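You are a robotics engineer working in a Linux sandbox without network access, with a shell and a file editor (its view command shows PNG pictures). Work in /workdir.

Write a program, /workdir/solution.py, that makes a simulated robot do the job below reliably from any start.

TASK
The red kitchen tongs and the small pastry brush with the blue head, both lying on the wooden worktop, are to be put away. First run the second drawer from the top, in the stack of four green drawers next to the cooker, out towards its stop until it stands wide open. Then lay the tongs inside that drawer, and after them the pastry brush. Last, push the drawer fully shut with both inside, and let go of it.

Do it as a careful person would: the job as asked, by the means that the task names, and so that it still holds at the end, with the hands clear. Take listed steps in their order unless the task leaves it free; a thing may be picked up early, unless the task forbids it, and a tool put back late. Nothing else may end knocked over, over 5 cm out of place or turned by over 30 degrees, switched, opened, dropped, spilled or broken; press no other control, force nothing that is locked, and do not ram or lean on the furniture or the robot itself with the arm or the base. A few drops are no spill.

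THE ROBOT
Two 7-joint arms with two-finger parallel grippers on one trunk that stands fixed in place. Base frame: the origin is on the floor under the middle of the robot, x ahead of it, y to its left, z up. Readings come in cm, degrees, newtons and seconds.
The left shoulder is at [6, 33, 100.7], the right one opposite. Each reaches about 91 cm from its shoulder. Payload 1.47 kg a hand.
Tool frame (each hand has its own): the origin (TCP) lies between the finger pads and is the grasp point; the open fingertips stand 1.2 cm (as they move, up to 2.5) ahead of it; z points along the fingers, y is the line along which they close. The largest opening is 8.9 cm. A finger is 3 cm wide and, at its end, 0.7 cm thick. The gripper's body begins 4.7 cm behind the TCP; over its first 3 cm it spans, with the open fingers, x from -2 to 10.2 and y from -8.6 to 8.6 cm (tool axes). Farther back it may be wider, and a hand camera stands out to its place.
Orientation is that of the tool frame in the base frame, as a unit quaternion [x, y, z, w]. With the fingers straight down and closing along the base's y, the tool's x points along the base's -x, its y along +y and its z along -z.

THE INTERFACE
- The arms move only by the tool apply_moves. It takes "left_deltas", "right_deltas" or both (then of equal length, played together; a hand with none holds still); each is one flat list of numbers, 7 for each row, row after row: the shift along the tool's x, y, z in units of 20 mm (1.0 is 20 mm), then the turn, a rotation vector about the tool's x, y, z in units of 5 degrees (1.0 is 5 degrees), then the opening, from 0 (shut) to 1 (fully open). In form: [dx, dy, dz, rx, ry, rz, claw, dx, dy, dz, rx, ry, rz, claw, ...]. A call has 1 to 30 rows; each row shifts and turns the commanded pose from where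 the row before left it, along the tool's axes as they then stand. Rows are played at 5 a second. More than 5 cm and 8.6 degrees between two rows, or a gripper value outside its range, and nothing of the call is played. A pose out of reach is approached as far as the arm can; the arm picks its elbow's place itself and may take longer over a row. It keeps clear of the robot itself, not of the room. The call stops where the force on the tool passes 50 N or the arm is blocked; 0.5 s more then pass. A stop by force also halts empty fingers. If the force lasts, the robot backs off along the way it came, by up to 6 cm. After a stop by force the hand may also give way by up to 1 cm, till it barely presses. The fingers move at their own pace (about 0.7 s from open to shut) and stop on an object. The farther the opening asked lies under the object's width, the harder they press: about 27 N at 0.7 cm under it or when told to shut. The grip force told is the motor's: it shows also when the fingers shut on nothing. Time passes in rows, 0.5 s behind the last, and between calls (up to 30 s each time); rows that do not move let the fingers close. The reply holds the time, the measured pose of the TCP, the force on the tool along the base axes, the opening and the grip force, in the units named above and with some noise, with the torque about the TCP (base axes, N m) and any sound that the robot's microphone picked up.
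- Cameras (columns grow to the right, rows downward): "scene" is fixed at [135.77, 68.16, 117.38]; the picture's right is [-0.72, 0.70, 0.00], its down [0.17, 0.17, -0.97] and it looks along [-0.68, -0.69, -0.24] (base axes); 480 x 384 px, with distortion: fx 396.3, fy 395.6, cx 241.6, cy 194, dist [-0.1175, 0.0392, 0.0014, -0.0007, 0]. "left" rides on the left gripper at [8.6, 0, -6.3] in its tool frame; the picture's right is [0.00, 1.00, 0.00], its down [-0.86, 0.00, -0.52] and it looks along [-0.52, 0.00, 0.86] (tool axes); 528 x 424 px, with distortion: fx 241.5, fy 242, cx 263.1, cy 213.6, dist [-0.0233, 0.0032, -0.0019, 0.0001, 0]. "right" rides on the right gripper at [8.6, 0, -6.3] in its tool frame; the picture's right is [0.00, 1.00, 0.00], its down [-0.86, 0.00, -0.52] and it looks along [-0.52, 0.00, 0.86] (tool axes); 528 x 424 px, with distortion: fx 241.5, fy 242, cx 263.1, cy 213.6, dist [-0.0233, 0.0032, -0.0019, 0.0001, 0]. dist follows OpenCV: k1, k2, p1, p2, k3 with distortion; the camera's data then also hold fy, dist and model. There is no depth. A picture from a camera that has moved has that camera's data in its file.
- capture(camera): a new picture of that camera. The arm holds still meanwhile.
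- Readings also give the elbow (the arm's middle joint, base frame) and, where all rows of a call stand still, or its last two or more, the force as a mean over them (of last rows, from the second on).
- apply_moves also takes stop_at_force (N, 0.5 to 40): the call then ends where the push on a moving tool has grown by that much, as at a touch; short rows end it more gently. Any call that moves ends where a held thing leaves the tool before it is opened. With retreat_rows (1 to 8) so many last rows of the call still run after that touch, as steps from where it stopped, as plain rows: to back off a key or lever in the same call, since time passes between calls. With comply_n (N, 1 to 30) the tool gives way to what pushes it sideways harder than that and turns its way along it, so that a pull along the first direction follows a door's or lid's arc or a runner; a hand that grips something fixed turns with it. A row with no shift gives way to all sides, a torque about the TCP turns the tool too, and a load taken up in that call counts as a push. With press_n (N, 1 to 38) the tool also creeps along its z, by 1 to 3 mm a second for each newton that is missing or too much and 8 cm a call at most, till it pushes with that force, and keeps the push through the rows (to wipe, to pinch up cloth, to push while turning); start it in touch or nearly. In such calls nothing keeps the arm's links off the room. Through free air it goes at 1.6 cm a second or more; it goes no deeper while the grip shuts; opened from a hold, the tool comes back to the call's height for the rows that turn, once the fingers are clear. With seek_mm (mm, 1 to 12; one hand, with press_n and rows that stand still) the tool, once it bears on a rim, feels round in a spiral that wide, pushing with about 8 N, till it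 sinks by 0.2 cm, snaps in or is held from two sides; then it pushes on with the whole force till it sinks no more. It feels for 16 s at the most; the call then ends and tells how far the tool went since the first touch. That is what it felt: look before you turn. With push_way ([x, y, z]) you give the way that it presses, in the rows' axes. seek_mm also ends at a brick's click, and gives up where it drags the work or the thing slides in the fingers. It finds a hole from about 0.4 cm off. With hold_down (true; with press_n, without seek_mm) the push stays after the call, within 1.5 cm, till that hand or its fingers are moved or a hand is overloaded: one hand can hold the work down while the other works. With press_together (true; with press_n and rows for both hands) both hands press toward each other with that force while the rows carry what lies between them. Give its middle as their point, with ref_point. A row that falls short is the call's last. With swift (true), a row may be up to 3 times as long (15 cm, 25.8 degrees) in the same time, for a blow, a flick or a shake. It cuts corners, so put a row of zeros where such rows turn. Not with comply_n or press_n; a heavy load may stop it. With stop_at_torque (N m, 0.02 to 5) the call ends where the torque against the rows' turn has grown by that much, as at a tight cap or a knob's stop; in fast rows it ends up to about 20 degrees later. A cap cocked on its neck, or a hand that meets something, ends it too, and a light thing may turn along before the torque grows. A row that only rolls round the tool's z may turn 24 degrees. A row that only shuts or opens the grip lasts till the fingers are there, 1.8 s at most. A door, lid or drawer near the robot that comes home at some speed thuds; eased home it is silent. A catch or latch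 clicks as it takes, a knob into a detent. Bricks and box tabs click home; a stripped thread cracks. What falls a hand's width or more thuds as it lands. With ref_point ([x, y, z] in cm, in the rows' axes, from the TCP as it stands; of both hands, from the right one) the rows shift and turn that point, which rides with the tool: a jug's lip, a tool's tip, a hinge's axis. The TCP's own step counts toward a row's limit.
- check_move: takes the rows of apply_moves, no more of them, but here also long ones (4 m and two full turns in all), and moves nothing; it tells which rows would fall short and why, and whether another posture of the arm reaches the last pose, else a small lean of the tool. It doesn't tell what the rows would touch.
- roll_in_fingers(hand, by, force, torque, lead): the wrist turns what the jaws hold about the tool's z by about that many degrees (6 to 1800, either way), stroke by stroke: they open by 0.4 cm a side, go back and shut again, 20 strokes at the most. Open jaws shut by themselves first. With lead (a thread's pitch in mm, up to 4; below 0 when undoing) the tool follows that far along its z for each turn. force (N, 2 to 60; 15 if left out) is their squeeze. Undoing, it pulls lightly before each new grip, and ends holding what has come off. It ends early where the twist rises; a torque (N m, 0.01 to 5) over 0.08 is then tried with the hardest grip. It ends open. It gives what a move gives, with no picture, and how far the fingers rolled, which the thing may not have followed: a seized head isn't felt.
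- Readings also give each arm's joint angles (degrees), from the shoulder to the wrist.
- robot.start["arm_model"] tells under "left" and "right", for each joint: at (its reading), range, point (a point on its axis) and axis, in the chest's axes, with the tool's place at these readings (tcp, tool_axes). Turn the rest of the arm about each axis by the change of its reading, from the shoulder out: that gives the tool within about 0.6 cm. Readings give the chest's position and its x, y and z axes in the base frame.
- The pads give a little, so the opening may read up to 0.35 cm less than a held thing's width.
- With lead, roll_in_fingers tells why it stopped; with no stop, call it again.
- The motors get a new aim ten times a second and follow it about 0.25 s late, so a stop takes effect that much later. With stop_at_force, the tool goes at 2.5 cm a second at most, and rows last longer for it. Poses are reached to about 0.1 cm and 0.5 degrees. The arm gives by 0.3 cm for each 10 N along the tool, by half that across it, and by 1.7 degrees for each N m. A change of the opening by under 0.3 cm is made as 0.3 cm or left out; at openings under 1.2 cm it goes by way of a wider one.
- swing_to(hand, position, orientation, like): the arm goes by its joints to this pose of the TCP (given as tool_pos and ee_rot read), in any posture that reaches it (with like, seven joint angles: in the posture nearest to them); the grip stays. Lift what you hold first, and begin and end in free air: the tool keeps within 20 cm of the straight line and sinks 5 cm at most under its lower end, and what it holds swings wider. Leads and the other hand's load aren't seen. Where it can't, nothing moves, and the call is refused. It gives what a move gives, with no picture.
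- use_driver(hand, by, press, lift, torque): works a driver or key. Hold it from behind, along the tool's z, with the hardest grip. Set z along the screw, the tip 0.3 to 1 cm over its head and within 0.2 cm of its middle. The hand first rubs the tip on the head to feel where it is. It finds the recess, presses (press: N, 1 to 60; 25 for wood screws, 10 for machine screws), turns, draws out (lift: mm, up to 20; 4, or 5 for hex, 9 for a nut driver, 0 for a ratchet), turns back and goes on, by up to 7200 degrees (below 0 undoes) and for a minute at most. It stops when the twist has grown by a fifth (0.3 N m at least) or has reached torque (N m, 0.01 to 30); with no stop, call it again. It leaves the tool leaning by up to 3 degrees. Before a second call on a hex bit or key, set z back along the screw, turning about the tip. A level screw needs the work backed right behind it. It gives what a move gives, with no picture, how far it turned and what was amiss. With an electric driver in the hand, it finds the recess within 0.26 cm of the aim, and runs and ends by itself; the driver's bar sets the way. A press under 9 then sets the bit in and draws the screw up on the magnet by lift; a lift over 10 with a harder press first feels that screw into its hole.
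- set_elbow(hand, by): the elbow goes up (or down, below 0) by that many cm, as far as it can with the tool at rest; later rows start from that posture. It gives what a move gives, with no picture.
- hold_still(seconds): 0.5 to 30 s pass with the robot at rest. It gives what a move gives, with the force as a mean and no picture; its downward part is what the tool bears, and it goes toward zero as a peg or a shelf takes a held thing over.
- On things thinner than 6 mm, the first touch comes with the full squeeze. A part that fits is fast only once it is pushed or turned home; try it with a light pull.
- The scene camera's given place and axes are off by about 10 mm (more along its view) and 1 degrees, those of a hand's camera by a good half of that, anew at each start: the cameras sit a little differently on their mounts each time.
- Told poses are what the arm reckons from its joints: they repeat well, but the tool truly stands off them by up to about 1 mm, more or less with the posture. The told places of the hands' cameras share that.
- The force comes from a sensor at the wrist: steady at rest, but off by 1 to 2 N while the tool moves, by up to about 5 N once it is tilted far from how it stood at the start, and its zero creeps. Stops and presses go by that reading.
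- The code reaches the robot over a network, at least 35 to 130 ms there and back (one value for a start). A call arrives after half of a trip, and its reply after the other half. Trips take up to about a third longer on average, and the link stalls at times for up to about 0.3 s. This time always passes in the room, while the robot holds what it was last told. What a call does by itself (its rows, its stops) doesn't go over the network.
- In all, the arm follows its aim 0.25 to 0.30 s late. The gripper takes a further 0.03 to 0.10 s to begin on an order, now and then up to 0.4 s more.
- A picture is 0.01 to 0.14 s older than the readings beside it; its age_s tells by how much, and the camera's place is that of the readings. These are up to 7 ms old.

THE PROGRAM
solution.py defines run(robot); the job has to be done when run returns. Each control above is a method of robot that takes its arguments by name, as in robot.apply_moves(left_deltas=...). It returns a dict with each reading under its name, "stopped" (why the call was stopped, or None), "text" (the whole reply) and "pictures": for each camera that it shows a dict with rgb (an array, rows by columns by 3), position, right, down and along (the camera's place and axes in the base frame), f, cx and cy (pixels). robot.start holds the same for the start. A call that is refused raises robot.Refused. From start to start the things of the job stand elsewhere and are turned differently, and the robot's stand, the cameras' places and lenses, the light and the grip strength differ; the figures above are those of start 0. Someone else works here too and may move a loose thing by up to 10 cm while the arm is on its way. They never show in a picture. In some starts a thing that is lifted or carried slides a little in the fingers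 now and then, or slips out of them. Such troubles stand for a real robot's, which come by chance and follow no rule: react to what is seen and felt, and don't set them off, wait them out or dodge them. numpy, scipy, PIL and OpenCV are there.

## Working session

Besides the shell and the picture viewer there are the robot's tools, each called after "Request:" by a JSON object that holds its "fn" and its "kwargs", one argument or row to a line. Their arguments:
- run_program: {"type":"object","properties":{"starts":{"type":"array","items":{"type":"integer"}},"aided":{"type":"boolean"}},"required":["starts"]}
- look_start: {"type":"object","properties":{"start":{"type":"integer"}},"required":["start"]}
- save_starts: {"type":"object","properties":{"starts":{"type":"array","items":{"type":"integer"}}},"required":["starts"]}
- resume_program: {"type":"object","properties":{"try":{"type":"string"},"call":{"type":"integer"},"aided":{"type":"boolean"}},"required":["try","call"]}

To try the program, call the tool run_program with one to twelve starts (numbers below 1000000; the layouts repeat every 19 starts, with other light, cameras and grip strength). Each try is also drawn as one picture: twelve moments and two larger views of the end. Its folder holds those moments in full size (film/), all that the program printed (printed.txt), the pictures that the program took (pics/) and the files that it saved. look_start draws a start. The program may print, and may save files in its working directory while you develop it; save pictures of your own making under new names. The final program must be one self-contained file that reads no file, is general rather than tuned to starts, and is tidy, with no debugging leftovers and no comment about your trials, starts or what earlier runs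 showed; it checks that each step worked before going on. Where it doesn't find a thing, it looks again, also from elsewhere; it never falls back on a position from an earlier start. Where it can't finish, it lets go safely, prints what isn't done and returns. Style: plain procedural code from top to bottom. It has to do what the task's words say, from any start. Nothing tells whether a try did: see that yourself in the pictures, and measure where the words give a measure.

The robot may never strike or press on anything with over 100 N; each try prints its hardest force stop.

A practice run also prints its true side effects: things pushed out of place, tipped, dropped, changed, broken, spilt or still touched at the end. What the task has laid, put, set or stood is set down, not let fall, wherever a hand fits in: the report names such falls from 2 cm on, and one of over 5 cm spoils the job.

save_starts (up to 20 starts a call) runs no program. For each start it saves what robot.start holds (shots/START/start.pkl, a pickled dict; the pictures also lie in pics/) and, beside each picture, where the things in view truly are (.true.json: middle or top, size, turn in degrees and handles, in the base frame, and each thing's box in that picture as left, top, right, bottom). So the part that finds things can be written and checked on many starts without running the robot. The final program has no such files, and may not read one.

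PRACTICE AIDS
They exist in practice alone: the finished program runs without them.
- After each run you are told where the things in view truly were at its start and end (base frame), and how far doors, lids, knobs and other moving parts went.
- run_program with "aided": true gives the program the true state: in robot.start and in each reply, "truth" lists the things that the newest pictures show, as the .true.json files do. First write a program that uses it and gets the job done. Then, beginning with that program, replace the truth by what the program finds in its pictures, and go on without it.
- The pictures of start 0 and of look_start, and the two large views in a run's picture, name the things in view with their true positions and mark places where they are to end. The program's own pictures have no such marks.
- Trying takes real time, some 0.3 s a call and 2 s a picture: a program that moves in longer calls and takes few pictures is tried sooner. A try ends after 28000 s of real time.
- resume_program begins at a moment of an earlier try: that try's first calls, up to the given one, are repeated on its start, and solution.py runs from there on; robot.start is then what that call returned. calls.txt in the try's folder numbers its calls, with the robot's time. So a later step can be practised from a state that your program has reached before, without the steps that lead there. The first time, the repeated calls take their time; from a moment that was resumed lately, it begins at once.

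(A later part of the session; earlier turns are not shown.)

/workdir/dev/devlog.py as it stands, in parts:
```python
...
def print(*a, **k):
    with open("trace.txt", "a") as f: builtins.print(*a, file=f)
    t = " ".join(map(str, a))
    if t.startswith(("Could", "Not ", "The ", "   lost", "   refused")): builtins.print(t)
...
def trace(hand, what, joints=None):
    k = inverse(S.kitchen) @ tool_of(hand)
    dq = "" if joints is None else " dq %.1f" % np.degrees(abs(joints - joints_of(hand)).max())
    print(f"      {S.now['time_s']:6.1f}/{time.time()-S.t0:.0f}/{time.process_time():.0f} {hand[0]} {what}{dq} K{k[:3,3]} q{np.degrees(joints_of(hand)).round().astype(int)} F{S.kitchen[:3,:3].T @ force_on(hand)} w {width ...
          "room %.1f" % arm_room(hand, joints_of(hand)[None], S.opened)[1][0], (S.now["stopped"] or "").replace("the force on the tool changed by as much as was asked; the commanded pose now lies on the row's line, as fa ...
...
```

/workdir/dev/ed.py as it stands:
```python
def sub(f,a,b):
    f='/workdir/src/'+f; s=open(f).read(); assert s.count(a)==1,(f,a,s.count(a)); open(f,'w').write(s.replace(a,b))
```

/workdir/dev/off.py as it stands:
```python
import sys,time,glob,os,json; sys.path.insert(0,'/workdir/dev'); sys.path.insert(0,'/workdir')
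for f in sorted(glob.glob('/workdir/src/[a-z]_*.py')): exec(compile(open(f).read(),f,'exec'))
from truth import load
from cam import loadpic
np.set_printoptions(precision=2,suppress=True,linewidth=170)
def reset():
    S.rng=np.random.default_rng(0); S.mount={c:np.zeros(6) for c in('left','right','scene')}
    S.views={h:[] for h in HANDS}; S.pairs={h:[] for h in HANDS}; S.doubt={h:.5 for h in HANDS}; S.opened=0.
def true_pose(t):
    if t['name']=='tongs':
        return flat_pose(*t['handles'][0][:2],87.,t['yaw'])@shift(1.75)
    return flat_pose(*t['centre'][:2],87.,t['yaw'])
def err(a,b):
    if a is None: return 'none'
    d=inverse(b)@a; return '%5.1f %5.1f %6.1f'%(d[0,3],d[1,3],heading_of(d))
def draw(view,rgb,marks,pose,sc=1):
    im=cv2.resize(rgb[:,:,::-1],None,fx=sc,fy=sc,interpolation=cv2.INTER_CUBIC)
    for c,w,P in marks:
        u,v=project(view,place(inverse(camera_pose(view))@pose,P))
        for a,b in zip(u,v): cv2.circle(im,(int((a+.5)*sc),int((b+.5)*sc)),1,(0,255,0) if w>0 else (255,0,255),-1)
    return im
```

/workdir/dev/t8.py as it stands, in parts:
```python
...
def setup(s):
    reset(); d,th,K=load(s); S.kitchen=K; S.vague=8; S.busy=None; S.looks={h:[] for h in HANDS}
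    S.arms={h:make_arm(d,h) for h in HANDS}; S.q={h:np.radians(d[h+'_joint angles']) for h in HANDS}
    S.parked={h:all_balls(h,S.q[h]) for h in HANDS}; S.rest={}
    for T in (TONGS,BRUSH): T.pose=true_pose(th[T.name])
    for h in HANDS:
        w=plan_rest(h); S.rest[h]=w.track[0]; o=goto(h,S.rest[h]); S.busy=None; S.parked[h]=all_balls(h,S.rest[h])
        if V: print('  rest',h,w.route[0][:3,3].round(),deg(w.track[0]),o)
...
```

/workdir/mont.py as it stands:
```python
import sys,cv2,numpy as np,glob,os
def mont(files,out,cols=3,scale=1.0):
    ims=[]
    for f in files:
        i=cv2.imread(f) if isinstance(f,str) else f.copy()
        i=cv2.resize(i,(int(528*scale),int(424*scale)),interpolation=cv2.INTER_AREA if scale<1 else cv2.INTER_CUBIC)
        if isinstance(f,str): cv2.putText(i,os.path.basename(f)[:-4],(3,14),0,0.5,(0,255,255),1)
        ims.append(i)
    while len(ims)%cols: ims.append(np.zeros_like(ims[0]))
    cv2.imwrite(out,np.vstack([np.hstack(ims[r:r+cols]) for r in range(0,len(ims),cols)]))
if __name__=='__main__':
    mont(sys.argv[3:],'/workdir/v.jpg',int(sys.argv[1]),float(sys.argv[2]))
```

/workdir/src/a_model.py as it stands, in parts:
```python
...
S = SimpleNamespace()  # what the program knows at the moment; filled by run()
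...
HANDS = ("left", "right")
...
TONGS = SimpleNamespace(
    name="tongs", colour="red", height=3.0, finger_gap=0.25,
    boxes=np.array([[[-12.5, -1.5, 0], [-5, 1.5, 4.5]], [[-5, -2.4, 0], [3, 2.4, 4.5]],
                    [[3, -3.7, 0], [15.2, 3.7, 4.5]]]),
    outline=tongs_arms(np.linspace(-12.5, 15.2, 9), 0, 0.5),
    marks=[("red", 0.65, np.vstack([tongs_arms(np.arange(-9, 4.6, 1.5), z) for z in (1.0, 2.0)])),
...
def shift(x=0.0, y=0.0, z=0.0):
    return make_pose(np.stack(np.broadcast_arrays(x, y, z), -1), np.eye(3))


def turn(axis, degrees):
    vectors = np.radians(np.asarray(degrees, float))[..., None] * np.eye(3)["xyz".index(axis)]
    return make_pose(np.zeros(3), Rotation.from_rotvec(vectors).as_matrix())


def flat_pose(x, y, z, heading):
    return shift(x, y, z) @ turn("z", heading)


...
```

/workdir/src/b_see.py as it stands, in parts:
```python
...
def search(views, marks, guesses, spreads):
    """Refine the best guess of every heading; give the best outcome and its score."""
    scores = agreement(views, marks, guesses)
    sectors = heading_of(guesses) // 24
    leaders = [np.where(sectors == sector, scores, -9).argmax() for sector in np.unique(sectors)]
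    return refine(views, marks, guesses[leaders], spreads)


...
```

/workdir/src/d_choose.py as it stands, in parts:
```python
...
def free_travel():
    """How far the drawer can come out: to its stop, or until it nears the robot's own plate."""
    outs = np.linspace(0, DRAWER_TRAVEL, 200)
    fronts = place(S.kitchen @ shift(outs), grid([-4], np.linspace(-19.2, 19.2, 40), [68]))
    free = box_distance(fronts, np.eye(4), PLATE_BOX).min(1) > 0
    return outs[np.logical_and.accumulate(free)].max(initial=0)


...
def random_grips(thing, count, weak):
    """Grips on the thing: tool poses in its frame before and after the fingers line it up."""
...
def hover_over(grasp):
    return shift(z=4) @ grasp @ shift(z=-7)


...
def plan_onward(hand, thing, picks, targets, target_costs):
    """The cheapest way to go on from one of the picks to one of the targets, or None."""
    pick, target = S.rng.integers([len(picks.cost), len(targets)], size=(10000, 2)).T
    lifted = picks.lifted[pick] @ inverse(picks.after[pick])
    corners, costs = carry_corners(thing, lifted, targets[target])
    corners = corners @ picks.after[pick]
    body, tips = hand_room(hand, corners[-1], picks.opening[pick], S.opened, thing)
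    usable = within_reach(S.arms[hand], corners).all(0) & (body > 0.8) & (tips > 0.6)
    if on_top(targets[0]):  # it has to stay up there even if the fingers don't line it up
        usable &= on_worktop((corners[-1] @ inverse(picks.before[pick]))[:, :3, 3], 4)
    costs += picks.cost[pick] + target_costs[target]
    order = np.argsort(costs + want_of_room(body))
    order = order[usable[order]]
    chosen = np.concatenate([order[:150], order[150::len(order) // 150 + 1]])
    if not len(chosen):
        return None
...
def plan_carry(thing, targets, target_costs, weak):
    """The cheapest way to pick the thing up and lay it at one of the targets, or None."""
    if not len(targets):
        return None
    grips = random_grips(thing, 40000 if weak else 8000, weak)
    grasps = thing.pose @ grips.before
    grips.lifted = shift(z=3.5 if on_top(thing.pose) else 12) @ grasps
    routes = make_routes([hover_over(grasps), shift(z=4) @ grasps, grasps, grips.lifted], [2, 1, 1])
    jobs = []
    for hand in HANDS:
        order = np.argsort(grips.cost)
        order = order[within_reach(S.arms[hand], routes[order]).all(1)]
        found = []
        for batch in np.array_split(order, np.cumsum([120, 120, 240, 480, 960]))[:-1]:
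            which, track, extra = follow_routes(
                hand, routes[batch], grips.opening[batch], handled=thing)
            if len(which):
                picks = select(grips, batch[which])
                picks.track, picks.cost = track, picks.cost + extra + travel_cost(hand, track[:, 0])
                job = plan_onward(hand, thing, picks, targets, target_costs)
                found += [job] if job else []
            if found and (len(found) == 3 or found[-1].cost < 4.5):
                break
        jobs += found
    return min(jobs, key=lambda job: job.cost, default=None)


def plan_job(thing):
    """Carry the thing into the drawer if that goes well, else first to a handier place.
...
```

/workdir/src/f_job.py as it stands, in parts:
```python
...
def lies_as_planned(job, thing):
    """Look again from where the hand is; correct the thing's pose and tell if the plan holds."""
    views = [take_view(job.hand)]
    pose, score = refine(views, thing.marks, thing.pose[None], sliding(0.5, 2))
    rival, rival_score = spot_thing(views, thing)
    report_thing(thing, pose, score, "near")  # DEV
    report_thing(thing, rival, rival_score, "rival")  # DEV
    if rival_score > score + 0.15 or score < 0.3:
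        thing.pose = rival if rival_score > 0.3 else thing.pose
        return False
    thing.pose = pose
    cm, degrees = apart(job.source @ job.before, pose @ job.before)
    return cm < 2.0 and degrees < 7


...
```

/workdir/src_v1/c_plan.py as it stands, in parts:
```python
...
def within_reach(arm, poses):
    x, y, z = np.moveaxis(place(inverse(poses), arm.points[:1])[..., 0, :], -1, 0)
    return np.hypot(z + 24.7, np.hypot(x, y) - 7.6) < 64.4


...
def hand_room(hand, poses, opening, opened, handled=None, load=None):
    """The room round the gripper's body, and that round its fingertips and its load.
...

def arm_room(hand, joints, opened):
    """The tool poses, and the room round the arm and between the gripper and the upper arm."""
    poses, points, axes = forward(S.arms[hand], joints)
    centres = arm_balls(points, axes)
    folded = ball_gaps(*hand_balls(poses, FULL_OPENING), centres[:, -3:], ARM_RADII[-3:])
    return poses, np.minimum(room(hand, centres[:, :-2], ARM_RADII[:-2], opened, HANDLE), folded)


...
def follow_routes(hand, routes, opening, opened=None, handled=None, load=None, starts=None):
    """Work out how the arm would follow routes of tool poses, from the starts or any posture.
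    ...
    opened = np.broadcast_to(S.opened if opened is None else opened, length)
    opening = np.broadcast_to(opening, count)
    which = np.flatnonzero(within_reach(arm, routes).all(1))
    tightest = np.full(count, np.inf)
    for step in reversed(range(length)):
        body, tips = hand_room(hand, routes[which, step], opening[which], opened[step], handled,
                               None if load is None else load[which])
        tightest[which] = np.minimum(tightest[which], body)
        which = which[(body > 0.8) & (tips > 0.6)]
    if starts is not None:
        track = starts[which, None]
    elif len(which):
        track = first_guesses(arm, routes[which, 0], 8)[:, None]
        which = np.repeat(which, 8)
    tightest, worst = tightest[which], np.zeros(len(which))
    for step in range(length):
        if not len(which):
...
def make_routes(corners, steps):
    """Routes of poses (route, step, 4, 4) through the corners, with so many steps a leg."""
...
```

```bash
cd /workdir && for s in 0 4 13; do echo "#### $s"; grep -v " play\| swing\|off posture\|kitchen\| flat \| tilted \|rival" runs/021_start$s/trace.txt | sed "s/{'left.*//" | head -48; done
```

```text
#### 0
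== find the drawers 0.0
   guess tongs 0.24 [91.3 -13.7 87.0] 160.7 K[-15.1 -12.2 87.0] 25.7 err [0.6 3.3 0.0] 9.7 
   guess pastry brush 0.39 [73.1 -32.7 87.0] 114.5 K[-15.7 14.1 87.0] -20.5 err [0.4 -0.1 0.0] 0.5 
== open the second drawer 19.1
   drawer seen at 45.6 score 0.68, felt 45.4
== find the pastry brush 65.1
   first pastry brush 1.12 [72.8 -33.1 87.0] 114.6 K[-15.8 14.6 87.0] -20.4 err [0.1 0.3 0.0] 0.6 
   find pastry brush 1.06 [73.0 -33.2 87.0] 114.7 K[-16.0 14.5 87.0] -20.4 err [-0.0 0.1 0.0] 0.7 
== lay the tongs in it 77.7
   first tongs 0.92 [94.1 -11.1 87.0] 151.1 K[-15.4 -16.0 87.0] 16.0 err [-0.7 -0.3 0.0] 0.1 
   find tongs 0.76 [93.9 -11.3 87.0] 150.4 K[-15.4 -15.7 87.0] 15.4 err [-0.6 -0.0 0.0] -0.6 
   job right cost 8.0 at 12,3 tilt 30 roll 4 skew 5 open 5.4 spare 0.40 -> [-18.7 25.9 87.0] -2.2
   near tongs 0.87 [94.0 -10.9 87.0] 149.6 K[-15.1 -16.1 87.0] 14.5 err [-0.5 -0.4 0.0] -1.4 
   near tongs 0.37 [92.9 -13.4 87.0] 144.9 K[-16.0 -13.5 87.0] 9.8 err [-0.5 -4.0 0.0] 14.9 
   touch early by 0.09
   first tongs 0.81 [65.1 -41.6 87.0] 135.0 K[-16.3 26.0 87.0] -0.1 err [0.4 0.2 0.0] 1.0 
   find tongs 0.54 [65.9 -41.6 87.0] 134.6 K[-17.0 25.5 87.0] -0.5 err [-0.2 -0.3 0.0] 0.6 
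   find tongs 0.50 [65.5 -41.8 87.0] 135.4 K[-16.7 25.9 87.0] 0.4 err [0.0 0.1 0.0] 1.4 
   find tongs 0.50 [65.6 -41.6 87.0] 136.1 K[-16.7 25.7 87.0] 1.1 err [0.1 -0.1 0.0] 2.1 
   first tongs 0.90 [65.7 -41.9 87.0] 135.4 K[-17.0 25.9 87.0] 0.3 err [-0.2 0.1 0.0] 1.4 
   find tongs 0.87 [65.4 -41.8 87.0] 135.0 K[-16.7 25.9 87.0] -0.1 err [0.1 0.1 0.0] 1.0 
   other pastry brush 0.96 [73.1 -33.2 87.0] 114.0 K[-16.0 14.5 87.0] -21.0 err [-0.0 0.1 0.0] -0.0 
   job right cost 3.3 at 0,0 tilt 6 roll 2 skew 1 open 7.3 spare 0.90 -> [17.4 3.5 59.2] 11.9
   near tongs 0.89 [65.4 -41.9 87.0] 134.5 K[-16.7 26.1 87.0] -0.5 err [0.1 0.2 0.0] 0.5 
   near tongs 0.79 [65.2 -41.8 87.0] 134.5 K[-16.6 26.1 87.0] -0.5 err [0.2 0.3 0.0] 0.5 
   touch early by 0.08
   first tongs 0.92 [67.1 -9.3 59.2] 42.9 K[5.0 1.7 59.2] -92.1 err [0.2 0.2 0.0] -1.1 
   find tongs 0.86 [67.1 -9.6 59.2] 44.3 K[4.9 2.0 59.2] -90.7 err [-0.1 0.1 0.0] 0.3 
   first tongs 0.99 [67.7 -9.5 59.2] 44.3 K[4.5 1.5 59.2] -90.7 err [0.5 -0.3 0.0] 0.3 
   find tongs 0.97 [67.4 -9.7 59.2] 44.4 K[4.5 1.9 59.2] -90.7 err [0.1 -0.3 0.0] 0.4 
   job left cost 9.0 at 7,3 tilt 9 roll -8 skew 1 open 4.3 spare 0.27 -> [18.8 -8.0 59.2] 8.5
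   near tongs 0.70 [66.4 -9.6 59.2] 44.1 K[5.3 2.5 59.2] -90.9 err [-0.5 0.5 0.0] 0.1 
   near tongs 0.70 [66.7 -9.3 59.2] 44.2 K[5.3 2.1 59.2] -90.9 err [-0.2 0.5 0.0] 0.2 
   touch early by -0.01
   first tongs 0.82 [65.7 7.2 59.2] 144.3 K[17.8 -8.9 59.2] 9.3 err [-1.3 -0.4 0.0] 0.3 
   find tongs 0.70 [66.2 6.4 56.9] 143.8 K[16.8 -8.7 56.9] 8.8 err [-2.2 -0.0 0.0] -0.2 
== lay the pastry brush in it 311.8
   first pastry brush 1.12 [73.1 -33.9 87.0] 114.3 K[-16.5 15.0 87.0] -20.8 err [-0.7 0.4 0.0] 0.3 
   find pastry brush 1.10 [73.1 -33.3 87.0] 114.3 K[-16.2 14.5 87.0] -20.7 err [-0.2 0.1 0.0] 0.3 
   job right cost 2.1 at 6,0 tilt 4 roll -0 skew 1 open 6.7 spare 0.50 -> [14.2 1.4 59.2] 27.3
   near pastry brush 1.00 [72.8 -33.1 87.0] 114.5 K[-15.8 14.6 87.0] -20.5 err [0.1 0.3 0.0] 0.5 
   near pastry brush 0.98 [72.7 -33.0 87.0] 114.1 K[-15.6 14.6 87.0] -20.9 err [0.3 0.3 0.0] 0.1 
   touch early by 0.09
   first pastry brush 0.99 [65.4 -8.0 59.2] -166.9 K[7.1 2.1 59.2] 58.0 err [-0.3 0.0 0.0] -0.9 
   find pastry brush 0.91 [65.0 -7.8 59.2] -165.6 K[7.6 2.2 59.2] 59.4 err [0.0 -0.3 0.0] 0.4 
   job right cost 1.4 at 6,0 tilt 2 roll 0 skew 1 open 6.7 spare 0.49 -> [15.0 1.8 59.2] 34.0
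   near pastry brush 0.89 [65.1 -8.2 59.2] -164.6 K[7.3 2.4 59.2] 60.4 err [0.0 0.1 0.0] 1.4 
   near pastry brush 0.86 [65.2 -8.3 59.2] -166.0 K[7.1 2.4 59.2] 59.0 err [-0.1 0.2 0.0] -0.0 
#### 4
== find the drawers 0.0
   guess tongs 0.18 [54.1 -103.8 87.0] -72.1 K[-49.4 -11.7 87.0] -162.1 err [11.9 -4.6 0.0] -3.1 
   guess pastry brush 0.21 [14.8 -88.7 87.0] -130.0 K[-34.3 27.6 87.0] 140.0 err [-0.0 0.1 0.0] 0.0 
== open the second drawer 20.8
   drawer seen at 45.4 score 0.68, felt 45.6
== find the pastry brush 65.1
   first pastry brush 1.12 [14.7 -88.7 87.0] -130.4 K[-34.3 27.6 87.0] 139.6 err [-0.0 0.0 0.0] -0.4 
   find pastry brush 1.10 [14.7 -88.7 87.0] -130.3 K[-34.4 27.7 87.0] 139.7 err [0.0 0.0 0.0] -0.3 
== lay the tongs in it 77.9
   first tongs 0.50 [54.1 -90.7 87.0] -69.0 K[-36.4 -11.8 87.0] -159.1 err [-0.3 0.0 0.0] -0.0 
   find tongs 0.71 [54.2 -90.7 87.0] -69.3 K[-36.4 -11.8 87.0] -159.3 err [-0.3 0.1 0.0] -0.3 
   job right cost 3.4 at 0,0 tilt 18 roll -4 skew 6 open 7.7 spare 0.87 -> [18.0 4.1 59.2] 10.0
   near tongs 0.94 [54.1 -90.5 87.0] -69.5 K[-36.1 -11.7 87.0] -159.5 err [-0.6 0.1 0.0] -0.5 
   near tongs 0.87 [54.1 -90.4 87.0] -69.3 K[-36.0 -11.7 87.0] -159.3 err [-0.7 0.1 0.0] -0.3 
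   touch early by -0.00
   first tongs 0.78 [35.3 -51.1 59.2] 16.1 K[3.3 7.1 59.2] -73.9 err [-1.6 -2.9 0.0] 11.1 
   find tongs 0.92 [36.2 -48.2 63.0] 4.1 K[6.2 6.2 63.0] -85.9 err [-0.4 -0.1 0.0] -0.9 
   first tongs 0.75 [36.6 -49.5 59.2] 10.1 K[4.9 5.7 59.2] -80.0 err [-0.2 -1.5 0.0] 5.1 
   find tongs 0.98 [36.5 -47.6 64.0] 3.0 K[6.8 5.9 64.0] -87.0 err [-0.1 0.5 0.0] -2.0 
   first tongs 0.89 [36.1 -51.9 59.2] 20.3 K[2.5 6.3 59.2] -69.8 err [-0.9 -3.8 0.0] 15.3 
   find tongs 1.00 [36.1 -47.8 63.7] 4.4 K[6.6 6.2 63.7] -85.6 err [-0.5 0.3 0.0] -0.6 
   first tongs 0.88 [37.5 -51.2 59.2] 16.7 K[3.2 4.9 59.2] -73.4 err [0.6 -3.2 0.0] 11.7 
   find tongs 0.95 [36.1 -47.9 63.7] 3.9 K[6.5 6.2 63.7] -86.1 err [-0.5 0.2 0.0] -1.1 
   first tongs 0.70 [36.6 -49.5 59.2] 9.1 K[4.8 5.8 59.2] -80.9 err [-0.2 -1.5 0.0] 4.1 
   find tongs 1.00 [36.3 -48.2 63.0] 3.8 K[6.2 6.0 63.0] -86.3 err [-0.3 -0.1 0.0] -1.2 
   first tongs 0.72 [35.6 -50.3 59.2] 13.5 K[4.1 6.8 59.2] -76.5 err [-1.3 -2.1 0.0] 8.5 
   find tongs 0.97 [36.3 -48.0 63.1] 3.7 K[6.3 6.1 63.1] -86.3 err [-0.4 0.0 0.0] -1.3 
   first tongs 0.65 [34.7 -49.5 59.2] 9.4 K[4.8 7.7 59.2] -80.7 err [-2.1 -1.3 0.0] 4.4 
   find tongs 0.89 [36.0 -48.1 63.5] 4.6 K[6.3 6.3 63.5] -85.5 err [-0.6 0.0 0.0] -0.4 
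   first tongs 0.75 [36.0 -52.2 59.2] 21.7 K[2.2 6.3 59.2] -68.3 err [-1.0 -4.0 0.0] 16.7 
   find tongs 0.99 [36.1 -48.1 63.1] 4.6 K[6.3 6.3 63.1] -85.5 err [-0.6 0.0 0.0] -0.4 
   first tongs 0.86 [37.4 -51.8 59.2] 18.4 K[2.5 5.0 59.2] -71.6 err [0.4 -3.8 0.0] 13.4 
   find tongs 0.96 [36.2 -48.2 62.9] 4.5 K[6.1 6.1 62.9] -85.5 err [-0.4 -0.2 0.0] -0.5 
   first tongs 0.61 [36.4 -49.2 59.2] 8.7 K[5.2 5.9 59.2] -81.4 err [-0.3 -1.1 0.0] 3.7 
   find tongs 1.00 [36.2 -48.1 63.1] 4.5 K[6.3 6.2 63.1] -85.5 err [-0.5 0.0 0.0] -0.5 
   first tongs 0.71 [35.7 -50.1 59.2] 13.0 K[4.2 6.6 59.2] -77.0 err [-1.1 -2.0 0.0] 8.0 
   find tongs 0.98 [36.1 -47.9 63.7] 3.3 K[6.5 6.3 63.7] -86.7 err [-0.5 0.2 0.0] -1.7 
   first tongs 0.64 [36.5 -48.6 59.2] 5.7 K[5.8 5.9 59.2] -84.4 err [-0.2 -0.5 0.0] 0.7 
   find tongs 0.99 [36.1 -48.2 62.9] 4.9 K[6.2 6.2 62.9] -85.2 err [-0.5 -0.1 0.0] -0.1 
   first tongs 0.84 [36.3 -50.5 59.2] 13.0 K[3.8 6.1 59.2] -77.1 err [-0.6 -2.4 0.0] 8.0 
   find tongs 0.94 [36.1 -48.0 63.2] 4.3 K[6.3 6.2 63.2] -85.8 err [-0.5 0.0 0.0] -0.7 
Could not lay the tongs in it: the tongs could not be laid in the drawer.
== lay the tongs in it 295.4
   first tongs 0.82 [36.6 -51.5 59.2] 15.4 K[2.9 5.7 59.2] -74.7 err [-0.3 -3.4 0.0] 10.4 
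   find tongs 1.00 [36.0 -48.2 63.0] 3.6 K[6.2 6.3 63.0] -86.4 err [-0.6 -0.1 0.0] -1.4 
   first tongs 0.65 [36.2 -48.3 59.2] 5.1 K[6.0 6.2 59.2] -85.0 err [-0.5 -0.2 0.0] 0.1 
   find tongs 0.92 [36.1 -48.1 62.8] 4.2 K[6.2 6.3 62.8] -85.8 err [-0.6 -0.0 0.0] -0.8 
   first tongs 0.62 [36.5 -48.7 59.2] 5.7 K[5.7 5.8 59.2] -84.3 err [-0.2 -0.6 0.0] 0.7 
#### 13
== find the drawers 0.0
   guess tongs 0.34 [80.2 41.4 87.0] -45.2 K[-31.6 -10.1 87.0] 90.0 err [-0.1 -0.0 0.0] 0.8 
   guess pastry brush 0.27 [60.7 19.8 87.0] -43.2 K[-2.5 -8.6 87.0] 92.0 err [0.2 -0.9 0.0] 4.8 
== open the second drawer 18.4
   drawer seen at 45.7 score 0.49, felt 45.4
== find the pastry brush 69.0
   first pastry brush 1.07 [61.1 20.6 87.0] -47.8 K[-3.4 -8.8 87.0] 87.4 err [-0.1 -0.1 0.0] 0.2 
   find pastry brush 1.02 [61.0 20.6 87.0] -48.0 K[-3.3 -8.9 87.0] 87.2 err [-0.1 -0.1 0.0] -0.0 
   other tongs 0.79 [80.1 41.3 87.0] -45.6 K[-31.5 -10.2 87.0] 89.6 err [-0.2 -0.2 0.0] 0.4 
== lay the tongs in it 81.5
   first tongs 0.93 [80.0 41.6 87.0] -46.4 K[-31.7 -10.4 87.0] 88.8 err [-0.4 0.0 0.0] -0.4 
   find tongs 0.90 [80.2 41.4 87.0] -46.3 K[-31.6 -10.1 87.0] 88.9 err [-0.1 -0.0 0.0] -0.3 
   job left cost 2.9 at 0,0 tilt 19 roll -8 skew 0 open 7.4 spare 0.62 -> [21.9 -4.6 59.2] 166.0
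   near tongs 0.94 [80.0 41.6 87.0] -46.4 K[-31.6 -10.4 87.0] 88.8 err [-0.4 -0.0 0.0] -0.4 
   near tongs 0.84 [79.9 41.7 87.0] -46.3 K[-31.6 -10.5 87.0] 88.9 err [-0.5 -0.0 0.0] -0.3 
   touch early by -0.00
   first tongs 0.60 [55.6 6.0 59.2] -74.4 K[10.8 -2.3 59.2] 60.8 err [0.2 1.1 0.0] 7.6 
   find tongs 0.59 [55.6 6.2 59.2] -74.1 K[10.7 -2.4 59.2] 61.1 err [-0.0 1.1 0.0] 7.9 
   find tongs 0.69 [55.4 6.3 59.2] -75.3 K[10.8 -2.7 59.2] 59.9 err [-0.2 0.9 0.0] 6.7 
   job left cost 2.1 at 0,0 tilt 7 roll 1 skew 0 open 7.3 spare 0.92 -> [18.1 -4.4 59.2] 5.3
   near tongs 0.43 [55.4 6.6 59.2] -74.0 K[10.5 -2.9 59.2] 61.2 err [-0.5 0.9 0.0] 8.0 
   near tongs 0.39 [54.9 6.3 59.2] -76.3 K[11.1 -3.0 59.2] 58.9 err [-0.3 0.4 0.0] 5.7 
   touch early by 0.01
The way was blocked; laying the tongs back.
   drawer seen at 13.4 score 0.05, felt 45.7
   drawer seen at 45.6 score 0.84, felt 45.7
   first pastry brush 1.02 [60.6 18.2 87.0] -73.4 K[-1.3 -7.5 87.0] 61.8 err [0.1 -0.0 0.0] -0.4 
   find pastry brush 1.04 [60.5 18.2 87.0] -73.3 K[-1.3 -7.5 87.0] 61.9 err [0.1 -0.1 0.0] -0.3 
   first tongs 0.65 [55.3 6.5 59.2] -70.7 K[10.6 -2.9 59.2] 64.5 err [0.1 0.6 0.0] 7.3 
   find tongs 0.92 [54.8 6.7 59.5] -77.9 K[10.9 -3.4 59.5] 57.3 err [-0.2 0.1 0.0] 0.1 
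== lay the pastry brush in it 238.2
   first pastry brush 1.10 [60.5 18.4 87.0] -73.2 K[-1.4 -7.6 87.0] 62.0 err [-0.1 -0.0 0.0] -0.2 
   find pastry brush 1.07 [60.5 18.4 87.0] -73.5 K[-1.4 -7.6 87.0] 61.7 err [-0.1 -0.0 0.0] -0.5 
   job left cost 1.8 at 6,0 tilt 0 roll 0 skew 1 open 6.7 spare 0.50 -> [29.5 0.8 59.2] -112.2
   near pastry brush 0.90 [60.7 18.3 87.0] -73.0 K[-1.5 -7.4 87.0] 62.2 err [0.1 0.1 0.0] -0.0 
   near pastry brush 0.85 [60.7 18.3 87.0] -72.9 K[-1.5 -7.4 87.0] 62.3 err [0.1 0.1 0.0] 0.1 
   touch early by -0.01
   first pastry brush 1.00 [69.4 13.1 59.2] 124.6 K[-4.0 2.3 59.2] -100.2 err [-0.2 0.0 0.0] -0.4 
   find pastry brush 1.01 [69.3 13.2 59.2] 125.1 K[-4.0 2.2 59.2] -99.7 err [-0.1 0.0 0.0] 0.1 
   first pastry brush 0.60 [70.2 13.7 59.2] 134.5 K[-5.0 2.5 59.2] -90.3 err [-0.2 -1.0 0.0] 9.5 
   find pastry brush 0.75 [69.5 13.3 59.2] 125.0 K[-4.2 2.3 59.2] -99.8 err [-0.1 -0.1 0.0] -0.0 
   first pastry brush 1.01 [69.2 13.4 59.2] 124.6 K[-4.1 2.0 59.2] -100.2 err [0.1 0.0 0.0] -0.4 
   find pastry brush 0.88 [69.3 13.2 59.2] 125.2 K[-4.0 2.2 59.2] -99.6 err [-0.1 0.0 0.0] 0.2 
   first pastry brush 1.02 [69.3 13.4 59.2] 125.2 K[-4.1 2.1 59.2] -99.6 err [0.1 -0.0 0.0] 0.2 
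   find pastry brush 1.00 [69.3 13.3 59.2] 125.4 K[-4.1 2.2 59.2] -99.4 err [-0.0 0.0 0.0] 0.4 
== push the drawer shut 344.8
   drawer seen at 0.4 score 0.66, felt 0.1
The tongs and the pastry brush are in the drawer, and the drawer is shut.
```

```bash
cd /workdir && sed -n '/== lay the tongs/,/touch early/p' runs/021_start0/trace.txt | sed "s/{'left.*//" | cut -c1-170 | tail -16; echo; grep -n -B14 "The way was blocked" runs/021_start13/trace.txt | cut -c1-200; head -12 dev/t8.py; ls runs/021_start0/pics | head -30 | grep png
```

```text
      off posture by 0.3
   find tongs 0.76 [93.9 -11.3 87.0] 150.4 K[-15.4 -15.7 87.0] 15.4 err [-0.6 -0.0 0.0] -0.6 
   job right cost 8.0 at 12,3 tilt 30 roll 4 skew 5 open 5.4 spare 0.40 -> [-18.7 25.9 87.0] -2.2
        92.0/188/13 r swing dq 0.7 K[-20.6  -3.   99.8] q[ 18  52 -17  55  -8  33 -45] F[0.1 0.1 0.2] w 8.88 g 0.0 room 15.5 
        93.6/191/13 r swing dq 0.5 K[-11.1  -5.7 101.1] q[ 12  48   7  53 -25  49 -83] F[-0.1 -0.1  0.3] w 8.88 g 0.0 room 16.4 
        95.2/194/13 r swing dq 0.7 K[ -0.9  -7.  100.4] q[   7   47   32   57  -47   62 -120] F[-0.5  0.1 -0.1] w 8.88 g 0.1 room 16.7 
      off posture by 0.2
        96.5/196/13 r play K[ -0.9  -7.1 100.3] q[   7   47   32   57  -47   62 -120] F[-0.4  0.1  0. ] w 5.4 g 0.1 room 16.7 
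   near tongs 0.87 [94.0 -10.9 87.0] 149.6 K[-15.1 -16.1 87.0] 14.5 err [-0.5 -0.4 0.0] -1.4 
   rival tongs 0.87 [94.0 -10.9 87.0] 149.7 K[-15.1 -16.1 87.0] 14.7 err [-0.5 -0.4 0.0] -1.3 
       100.4/203/13 r play K[-3.4 -9.5 94.2] q[  11   59   29   45  -48   60 -121] F[0.  0.  0.3] w 5.4 g 0.1 room 14.7 
   near tongs 0.37 [92.9 -13.4 87.0] 144.9 K[-16.0 -13.5 87.0] 9.8 err [-0.5 -4.0 0.0] 14.9 
   rival tongs 0.51 [90.3 -15.4 87.0] 130.4 K[-15.6 -10.3 87.0] -4.6 err [-0.4 -0.7 0.0] 0.4 
       103.3/209/13 r play K[-3.9 -7.9 91.3] q[   9   56   27   54  -50   57 -113] F[ 0.3 -0.3  0.1] w 5.4 g 0.1 room 15.2 
       106.6/214/13 r play K[-3.9 -8.  90. ] q[   9   57   26   55  -50   55 -112] F[-0.4 -0.2  1. ] w 5.4 g 0.1 room 15.0 stopped in row 13 (right hand): GUARD
   touch early by 0.09

114-       163.3/319/17 l play K[11.2 -1.6 73.1] q[ 21  43  11  96 -16  49 -34] F[0.1 0.1 0.2] w 7.28 g 0.1 room 9.8 
115-   near tongs 0.43 [55.4 6.6 59.2] -74.0 K[10.5 -2.9 59.2] 61.2 err [-0.5 0.9 0.0] 8.0 {'left': 0.09, 'right': 0.27}
116-   rival tongs 0.47 [52.6 7.6 59.2] -96.2 K[11.8 -5.5 59.2] 39.0 err [-1.8 -1.7 0.0] -14.2 {'left': 0.09, 'right': 0.27}
117-       166.9/325/17 l play K[10.6 -2.7 66.1] q[ 21  50   9  96 -18  41 -33] F[-0.1 -0.   0.3] w 7.28 g 0.1 room 5.5 
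118-   near tongs 0.39 [54.9 6.3 59.2] -76.3 K[11.1 -3.0 59.2] 58.9 err [-0.3 0.4 0.0] 5.7 {'left': 0.09, 'right': 0.27}
119-   rival tongs 0.50 [53.6 5.5 59.2] -88.8 K[12.5 -3.4 59.2] 46.4 err [0.3 -1.0 0.0] -6.8 {'left': 0.09, 'right': 0.27}
120-       169.2/329/17 l play K[11.2 -2.8 63.1] q[ 22  54   9  95 -19  38 -33] F[-0.   0.1  0.2] w 7.28 g 0.0 room 5.3 
121-       173.1/335/17 l play K[11.2 -2.8 61.2] q[ 22  57   8  94 -20  37 -33] F[ 0.1 -0.2  1.1] w 7.28 g 0.0 room 5.1 stopped in row 16 (left hand): GUARD
122-   touch early by 0.01
123-       174.0/337/17 l play K[11.2 -2.8 62.2] q[ 22  55   8  95 -19  37 -33] F[-0.   0.1 -0.1] w 7.28 g 0.1 room 5.1 
124-       175.2/340/17 l play K[11.2 -2.8 62.1] q[ 22  56   8  95 -19  37 -33] F[-0.   0.4  0.3] w 1.81 g 28.3 room 5.1 
125-       180.6/352/17 l play K[11.2 -2.8 74.1] q[ 20  40  12 100 -16  48 -35] F[-0.3  0.1 -1.1] w 1.81 g 28.1 room 10.5 
126-       188.7/369/17 l play K[18.3 -4.3 65.2] q[ 22  47  15 109 -37  31 -64] F[-0.1  0.1 -1. ] w 1.81 g 27.6 room 11.6 
127-       190.0/373/17 l play K[18.4 -4.3 64.5] q[ 22  48  15 108 -37  31 -64] F[-1.4 -0.1  0.4] w 1.81 g 27.9 room 11.4 stopped in row 1 (left hand): GUARD
128:The way was blocked; laying the tongs back.
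exec(open('/workdir/dev/off.py').read())
def joints_of(h): return S.q[h]
def deg(q): return np.degrees(q).round().astype(int)
def goto(h,q,w=FULL_OPENING):
    out=''
    if S.busy and S.busy!=h: out+=goto(S.busy,S.rest[S.busy])
    t0=time.time(); p=free_path(h,S.q[h],q,w); S.q[h]=q; S.busy=h
    return out+(' [%s %s %.1fs]'%(h[0],'NOPATH' if p is None else len(p),time.time()-t0))
def desc(j,T):
    if j is None: return 'NONE'
    g=j.after; k=inverse(S.kitchen)@j.target
    tilt=np.degrees(np.arccos(-g[2,2])); roll=np.degrees(np.arcsin(g[2,1]))
000_left.png
000_right.png
000_scene.png
003_scene.png
004_left.png
005_right.png
010_right.png
013_right.png
016_right.png
041_right.png
048_right.png
051_right.png
054_right.png
057_right.png
063_right.png
```

```bash
cd /workdir && cat > dev/t18.py <<'E'
import glob,re,numpy as np
rows=[]
for f in sorted(glob.glob('/workdir/runs/01[0-9]_*/trace.txt')+glob.glob('/workdir/runs/02*/trace.txt')):
    L=[l for l in open(f) if l.startswith(('   near','   rival'))]
    for a,b in zip(L[::2],L[1::2]):
        def p(l):
            m=re.search(r' (\S+) \[(\S+) (\S+) (\S+)\] (\S+) K',l)
            e=re.search(r'err \[(\S+) (\S+) \S+\] (\S+)',l)
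            return ([float(x) for x in m.groups()] if m else None),([float(x) for x in e.groups()] if e else None)
        (n,e),(r,e2)=p(a),p(b)
        if r is None: print(f[14:26],'no rival',a.strip()[:40]); continue
        d=np.hypot(n[1]-r[1],n[2]-r[2]); da=abs((n[4]-r[4]+180)%360-180)
        rows.append((f[14:26],a.split()[1],n[0],r[0],d,da,e,e2,n[3]))
print(len(rows))
for name in('tongs','pastry'):
    s=np.array([r[2] for r in rows if r[1]==name]); print(name,np.percentile(s,[0,2,5,10,25,50]).round(2))
for r in rows:
    if r[2]<0.55 or (r[3]>r[2]+0.03 and (r[4]>1.5 or r[5]>5)): print(r[0],r[1],r[2],r[3],'d %.1f da %.0f'%r[4:6],r[6],r[7],r[8])
E
python dev/t18.py
```

```text
347
tongs [0.06 0.12 0.3  0.44 0.7  0.84]
pastry [0.04 0.11 0.84 0.89 0.94 1.07]
010_start14/ pastry 0.1 0.95 d 5.7 da 10 [-2.4, 5.6, 9.8] [-0.1, 0.4, -0.1] 87.0
010_start4/t pastry 0.05 1.07 d 6.1 da 1 [3.2, -5.2, -0.6] [0.1, 0.0, 0.1] 87.0
010_start7/t pastry 0.08 0.9 d 7.2 da 2 [3.6, 7.3, -4.8] [0.8, 0.8, -3.2] 87.0
013_start16/ pastry 0.04 0.75 d 6.8 da 2 [-2.6, -6.1, 2.4] [0.4, 0.1, 0.9] 87.0
014_start12/ tongs 0.38 0.38 d 0.2 da 0 [-0.2, 0.1, -0.5] [-0.2, -0.0, -0.2] 87.0
014_start12/ tongs 0.46 0.44 d 0.6 da 0 [0.2, -0.2, 0.1] [-0.5, -0.2, 0.4] 87.0
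014_start3/t tongs 0.08 0.76 d 11.5 da 25 [5.6, -10.0, 25.7] [0.5, 0.2, 0.8] 87.0
014_start8/t tongs 0.38 0.38 d 0.1 da 0 [-0.4, 0.3, -1.0] [-0.3, 0.3, -1.3] 87.0
014_start8/t tongs 0.47 0.47 d 0.0 da 0 [-0.0, -0.0, -0.6] [-0.0, -0.0, -0.6] 87.0
014_start8/t tongs 0.06 0.96 d 4.8 da 5 [1.0, -4.9, 4.0] [-0.4, -0.3, -0.6] 87.0
019_start202 tongs 0.12 0.66 d 7.8 da 34 [4.2, 6.4, -33.5] [-0.3, -0.0, 0.6] 87.0
019_start608 pastry 0.11 0.79 d 7.7 da 179 [7.2, 2.4, 3.1] [14.5, 0.4, -175.6] 87.0
019_start709 pastry 0.2 1.2 d 6.7 da 3 [-6.8, 0.1, -4.0] [-0.1, 0.1, -0.7] 87.0
019_start811 tongs 0.19 0.66 d 6.0 da 11 [-5.2, 3.0, 10.8] [0.0, 0.1, 0.2] 87.0
020_start0/t tongs 0.62 0.71 d 2.0 da 1 [-2.0, -0.0, 0.7] [0.0, -0.1, -0.2] 87.0
020_start0/t tongs 0.41 0.55 d 3.7 da 14 [-1.8, 0.3, -1.5] [-2.8, 3.9, -15.1] 59.2
020_start0/t tongs 0.21 0.56 d 9.4 da 1 [-2.6, -1.0, -2.9] [-4.9, 8.1, -1.7] 59.2
020_start0/t tongs 0.51 0.49 d 0.4 da 2 [-0.3, 1.5, -7.0] [-0.0, 1.8, -9.0] 59.2
020_start0/t tongs 0.41 0.45 d 6.5 da 2 [-0.6, 1.2, -6.6] [-7.2, 1.1, -4.2] 59.2
020_start1/t tongs 0.15 0.9 d 3.8 da 1 [1.0, -3.8, -1.3] [-0.1, -0.1, -0.3] 87.0
020_start13/ tongs 0.24 0.47 d 2.6 da 20 [-0.3, -1.3, 5.6] [1.4, -3.3, -14.6] 59.2
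020_start13/ tongs 0.44 0.49 d 11.0 da 5 [-1.8, 0.4, -3.6] [-12.8, -0.5, 1.8] 59.2
020_start13/ tongs 0.31 0.45 d 9.6 da 6 [-1.9, 1.2, -2.4] [-11.2, -1.1, 3.8] 59.2
020_start15/ pastry 0.17 0.85 d 3.4 da 4 [4.5, -3.2, 4.1] [1.7, -1.4, 0.5] 87.0
021_start0/t tongs 0.37 0.51 d 3.3 da 14 [-0.5, -4.0, 14.9] [-0.4, -0.7, 0.4] 87.0
021_start13/ tongs 0.43 0.47 d 3.0 da 22 [-0.5, 0.9, 8.0] [-1.8, -1.7, -14.2] 59.2
021_start13/ tongs 0.39 0.5 d 1.5 da 12 [-0.3, 0.4, 5.7] [0.3, -1.0, -6.8] 59.2
021_start13/ pastry 0.85 0.9 d 14.5 da 175 [0.1, 0.1, 0.1] [14.5, -0.5, 174.7] 87.0
021_start15/ tongs 0.1 0.57 d 8.4 da 15 [8.2, 2.2, -15.8] [0.1, 0.3, -0.8] 87.0
```

```bash
cd /workdir && python - <<'E'
exec(open('/workdir/dev/ed.py').read())
sub('f_job.py','if rival_score > score + 0.15 or score < 0.3:','if rival_score > 1.2 * score or score < 0.3:')
E
sed -n 12,40p dev/t8.py; cat > dev/t19.py <<'E'
exec(open('/workdir/dev/t8.py').read().split("V=1")[0]); V=0
setup(4); S.vague=0; S.opened=45.5
TONGS.pose=S.kitchen@flat_pose(6.2,6.2,63.1,-86)@turn('y',15)
thing=TONGS
for weak in (False,True):
    grips = random_grips(thing, 8000, weak)
    grasps = thing.pose @ grips.before
    grips.lifted = shift(z=12) @ grasps
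    routes = make_routes([hover_over(grasps), shift(z=4) @ grasps, grasps, grips.lifted], [2, 1, 1])
    for hand in HANDS:
        r=within_reach(S.arms[hand], routes).all(1)
        ok=[]
        for st in range(5):
            b,t=hand_room(hand,routes[:,st],grips.opening,S.opened,thing); ok.append((b>0.8)&(t>0.6))
        ok=np.array(ok); print(weak,hand,r.sum(),ok.sum(1),(ok.all(0)&r).sum())
        w,tr,ex=follow_routes(hand,routes[ok.all(0)&r],grips.opening[ok.all(0)&r],handled=thing); print('   follow',len(set(w)))
        order=np.argsort(grips.cost); order=order[r[order]]; print('   rank',np.flatnonzero((ok.all(0))[order])[:10])
E
python dev/t19.py
```

```text
    tilt=np.degrees(np.arccos(-g[2,2])); roll=np.degrees(np.arcsin(g[2,1]))
    return f'{j.hand} cost {j.cost:.1f} gx {g[0,3]+2*g[0,2]:.0f},{g[1,3]+2*g[1,2]:.0f} tilt {tilt:.0f} roll {roll:.0f} skew {apart(j.before,j.after)[1]:.0f} -> {k[:3,3].round()} {heading_of(k):.0f} q {deg(j.posture)}'
def setup(s):
    reset(); d,th,K=load(s); S.kitchen=K; S.vague=8; S.busy=None; S.looks={h:[] for h in HANDS}
    S.arms={h:make_arm(d,h) for h in HANDS}; S.q={h:np.radians(d[h+'_joint angles']) for h in HANDS}
    S.parked={h:all_balls(h,S.q[h]) for h in HANDS}; S.rest={}
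    for T in (TONGS,BRUSH): T.pose=true_pose(th[T.name])
    for h in HANDS:
        w=plan_rest(h); S.rest[h]=w.track[0]; o=goto(h,S.rest[h]); S.busy=None; S.parked[h]=all_balls(h,S.rest[h])
        if V: print('  rest',h,w.route[0][:3,3].round(),deg(w.track[0]),o)
V=1
if __name__=='__main__':
  for s in map(int,sys.argv[1:]):
    t00=time.time(); print('start',s); setup(s)
    for i in range(3):
        t0=time.time(); w=plan_look(HANDS if i==0 else [S.busy],place(S.kitchen,[[0,0,60]])[0],np.array([.7,0,.7]),45 if i==0 else 32)
        S.looks[w.hand].append(w.route[0]); print('  look',w.hand,'%.1f'%w.cost,place(inverse(S.kitchen)@w.route[0],[[8.6,0,-6.3]])[0].round(),deg(w.track[0]),'%.1fs'%(time.time()-t0),goto(w.hand,w.track[0])); S.vague=2
    S.vague=0
    for L in (46,44,42,40):
        t0=time.time(); w=plan_slide(0,L)
        if w: break
    def hd(p):
        k=inverse(S.kitchen)@p; return 'th %.0f ph %.0f'%(np.degrees(np.arctan2(-k[2,2],-k[0,2])),np.degrees(np.arcsin(k[1,2])))
    print('  pull',L,w.hand,'%.1f'%w.cost,hd(w.route[1]),hd(w.route[-2]),deg(w.track[0]),deg(w.track[-1]),'%.1fs'%(time.time()-t0),goto(w.hand,w.track[0],3.1)); S.q[w.hand]=w.track[-1]; S.opened=min(L,45.5)
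    for T in (TONGS,BRUSH):
        for k in range(3):
            w=plan_look(HANDS,T.pose[:3,3],UP,28); S.looks[w.hand].append(w.route[0]); o=goto(w.hand,w.track[0])
            t0=time.time(); j=plan_job(T); print('  ',T.name,'look %.1f'%w.cost,o,desc(j,T),'%.1fs'%(time.time()-t0),end='')
            if j is None: print(); break
False left 0 [1458 1069  150  710  574] 0
   follow 0
   rank []
False right 8000 [1477 1072  150  710  574] 141
   follow 133
   rank [4914 5090 5339 5548 5660 5682 5686 5696 5719 5743]
True left 0 [2181 1734 1141 1220 1631] 0
   follow 0
   rank []
True right 7653 [2203 1738 1143 1220 1634] 760
   follow 703
   rank [1334 1533 1578 1625 1706 1777 1875 1939 2145 2154]
```

```bash
cd /workdir && grep -l "def plan_carry" src/*.py && python - <<'E'
exec(open('/workdir/dev/ed.py').read())
sub('d_choose.py','''        order = np.argsort(grips.cost)
        order = order[within_reach(S.arms[hand], routes[order]).all(1)]
        found = []
''','''        order = np.argsort(grips.cost)
        order = order[within_reach(S.arms[hand], routes[order]).all(1)]
        order = order[fits(*hand_room(hand, grasps[order], grips.opening[order], S.opened, thing))]
        found = []
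''')
sub('d_choose.py','''within_reach(S.arms[hand], corners).all(0) & (body > 0.8) & (tips > 0.6)''','''within_reach(S.arms[hand], corners).all(0) & fits(body, tips)''')
sub('c_plan.py','''        which = which[(body > 0.8) & (tips > 0.6)]''','''        which = which[fits(body, tips)]''')
sub('c_plan.py','''def arm_room(''','''def fits(body_room, tips_room):
    return (body_room > 0.8) & (tips_room > 0.6)


def arm_room(''')
E
cat > dev/t20.py <<'E'
exec(open('/workdir/dev/t8.py').read().split("V=1")[0]); V=0
for s in map(int,sys.argv[1:]):
    setup(s); S.vague=0; S.opened=free_travel(); rng=np.random.default_rng(s); out=f'{s:2d}'
    for rep in range(6):
        side=rng.choice([-1,1]); x=rng.uniform(1,20); h=-side*90+rng.uniform(-25,25)+rng.choice([0,180])*(rng.random()<0.3)
        k=flat_pose(x,side*rng.uniform(5,13),63.5,h)
        k=k@turn('y',18 if np.sin(np.radians(h))*side<0 else -18)
        TONGS.pose=S.kitchen@k; t0=time.time()
        j=plan_job(TONGS); out+=f' | {k[0,3]:.0f},{k[1,3]:.0f},{h:.0f} '+('NONE' if j is None else f'{j.hand[0]}{j.cost:.0f} gx{j.after[0,3]:.0f}')+f' {time.time()-t0:.0f}s'
    print(out,flush=True)
E
seq 0 18 | OMP_NUM_THREADS=1 xargs -P2 -n1 python dev/t20.py
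```

```text
src/d_choose.py
 1 | 19,-7,72 r2 gx-0 2s | 17,5,-95 r2 gx-0 2s | 11,7,-99 r3 gx0 2s | 4,-7,85 r8 gx12 6s | 6,-13,89 r6 gx-0 4s | 11,-13,259 r2 gx-0 2s
 0 | 6,12,67 r6 gx1 5s | 13,12,-79 r2 gx0 2s | 1,-11,288 r18 gx11 4s | 17,8,-88 l2 gx-0 2s | 3,-10,99 r17 gx11 5s | 20,10,-66 l2 gx0 2s
 3 | 5,6,-75 l6 gx1 5s | 10,-6,73 r3 gx0 2s | 11,-11,87 l3 gx0 2s | 6,7,-83 l5 gx0 5s | 19,12,-100 l2 gx0 2s | 10,11,104 r3 gx-0 2s
 2 | 7,10,-74 l4 gx-0 4s | 5,10,68 l7 gx7 9s | 4,-8,87 r8 gx7 6s | 19,-6,99 r2 gx0 2s | 11,-8,110 l3 gx-0 2s | 10,6,100 r3 gx0 2s
 4 | 11,10,114 r3 gx-0 1s | 16,-9,74 r2 gx-0 3s | 10,-13,87 r4 gx-0 1s | 19,10,-69 r3 gx0 2s | 19,-9,278 r3 gx0 2s | 11,-7,113 r4 gx-0 1s
 5 | 16,5,91 l2 gx0 2s | 9,-13,67 r3 gx0 2s | 5,-12,87 l7 gx-1 1s | 8,5,-90 l4 gx0 4s | 6,10,109 r6 gx-2 13s | 5,-5,110 r9 gx-5 6s
 6 | 8,-13,83 l4 gx0 4s | 14,-6,81 r2 gx-0 2s | 17,12,-115 r3 gx-0 2s | 2,8,-105 NONE 2s | 3,11,-106 NONE 4s | 3,-9,288 l9 gx12 9s
 7 | 18,7,104 r2 gx-0 2s | 1,-9,106 NONE 2s | 6,9,-102 r7 gx-2 2s | 20,13,-75 r3 gx0 2s | 4,-5,96 r12 gx12 5s | 10,-9,111 r4 gx-0 2s
 8 | 20,12,-99 r2 gx-0 2s | 9,-9,84 l4 gx0 2s | 6,12,-106 r7 gx-2 3s | 6,10,-85 r7 gx-0 4s | 4,-5,264 r8 gx7 7s | 8,-9,85 l4 gx-0 3s
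 9 | 6,-11,95 r6 gx-0 4s | 17,8,111 l2 gx0 2s | 2,13,-115 NONE 5s | 7,-11,280 l6 gx1 5s | 16,12,-66 l2 gx0 2s | 14,6,-87 r3 gx0 2s
10 | 5,9,106 l8 gx-8 10s | 14,-13,107 l3 gx0 2s | 7,-12,94 r5 gx-0 5s | 4,-12,282 l20 gx11 5s | 17,9,-100 r2 gx-0 2s | 6,10,-85 r5 gx0 5s
11 | 10,-6,95 r3 gx-0 2s | 2,-10,71 l12 gx12 10s | 11,6,-82 l3 gx0 2s | 14,-9,91 l2 gx-0 2s | 5,8,-87 l7 gx7 7s | 5,6,-75 l6 gx0 5s
12 | 19,8,-106 r2 gx-0 2s | 14,-12,71 r2 gx0 2s | 11,8,-110 r3 gx-0 2s | 10,-7,111 r4 gx-0 2s | 19,6,-69 l2 gx-0 2s | 13,7,-71 l2 gx-0 2s
13 | 17,6,106 l2 gx-0 3s | 13,13,-115 r3 gx0 2s | 16,12,-111 l2 gx-0 2s | 11,9,-109 l3 gx-0 2s | 16,-11,114 r2 gx0 2s | 2,-6,95 NONE 3s
14 | 8,-10,100 l5 gx-0 4s | 15,-10,101 l2 gx-0 2s | 2,8,-83 l12 gx12 8s | 5,7,-82 l7 gx7 8s | 18,10,-87 r2 gx-0 2s | 4,5,-71 l6 gx8 9s
15 | 17,10,82 l4 gx0 2s | 15,13,-98 l4 gx0 2s | 17,-5,93 l3 gx-0 2s | 8,13,-103 l6 gx-0 5s | 18,11,-92 r4 gx0 2s | 8,11,94 l5 gx0 5s
17 | 4,7,-87 l8 gx7 6s | 9,-5,96 l4 gx0 2s | 12,12,-111 r2 gx-0 2s | 12,-6,95 r3 gx-0 2s | 10,-12,93 l4 gx0 2s | 9,-12,75 r4 gx0 2s
16 | 9,10,-110 l4 gx-0 4s | 18,-11,108 l2 gx0 2s | 14,-13,73 r3 gx0 2s | 14,-7,73 r2 gx-0 2s | 7,-6,93 r6 gx-0 5s | 16,10,-94 l2 gx0 2s
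18 | 15,13,-101 r2 gx-0 2s | 13,6,-86 l3 gx0 2s | 15,13,-70 r3 gx-0 2s | 15,-10,99 l2 gx0 2s | 13,12,-76 r3 gx0 2s | 8,9,-87 r4 gx-0 4s
```

```bash
cd /workdir && ls runs/021_start0/pics | grep png | sed -n 15,26p | tr '\n' ' '; python mont.py 4 0.8 $(ls runs/021_start0/pics/*.png | sed -n 15,22p)
```

```text
063_right.png 066_right.png 085_right.png 089_right.png 093_right.png 096_right.png 100_right.png 102_right.png 105_right.png 108_right.png 120_scene.png 121_right.png 
```

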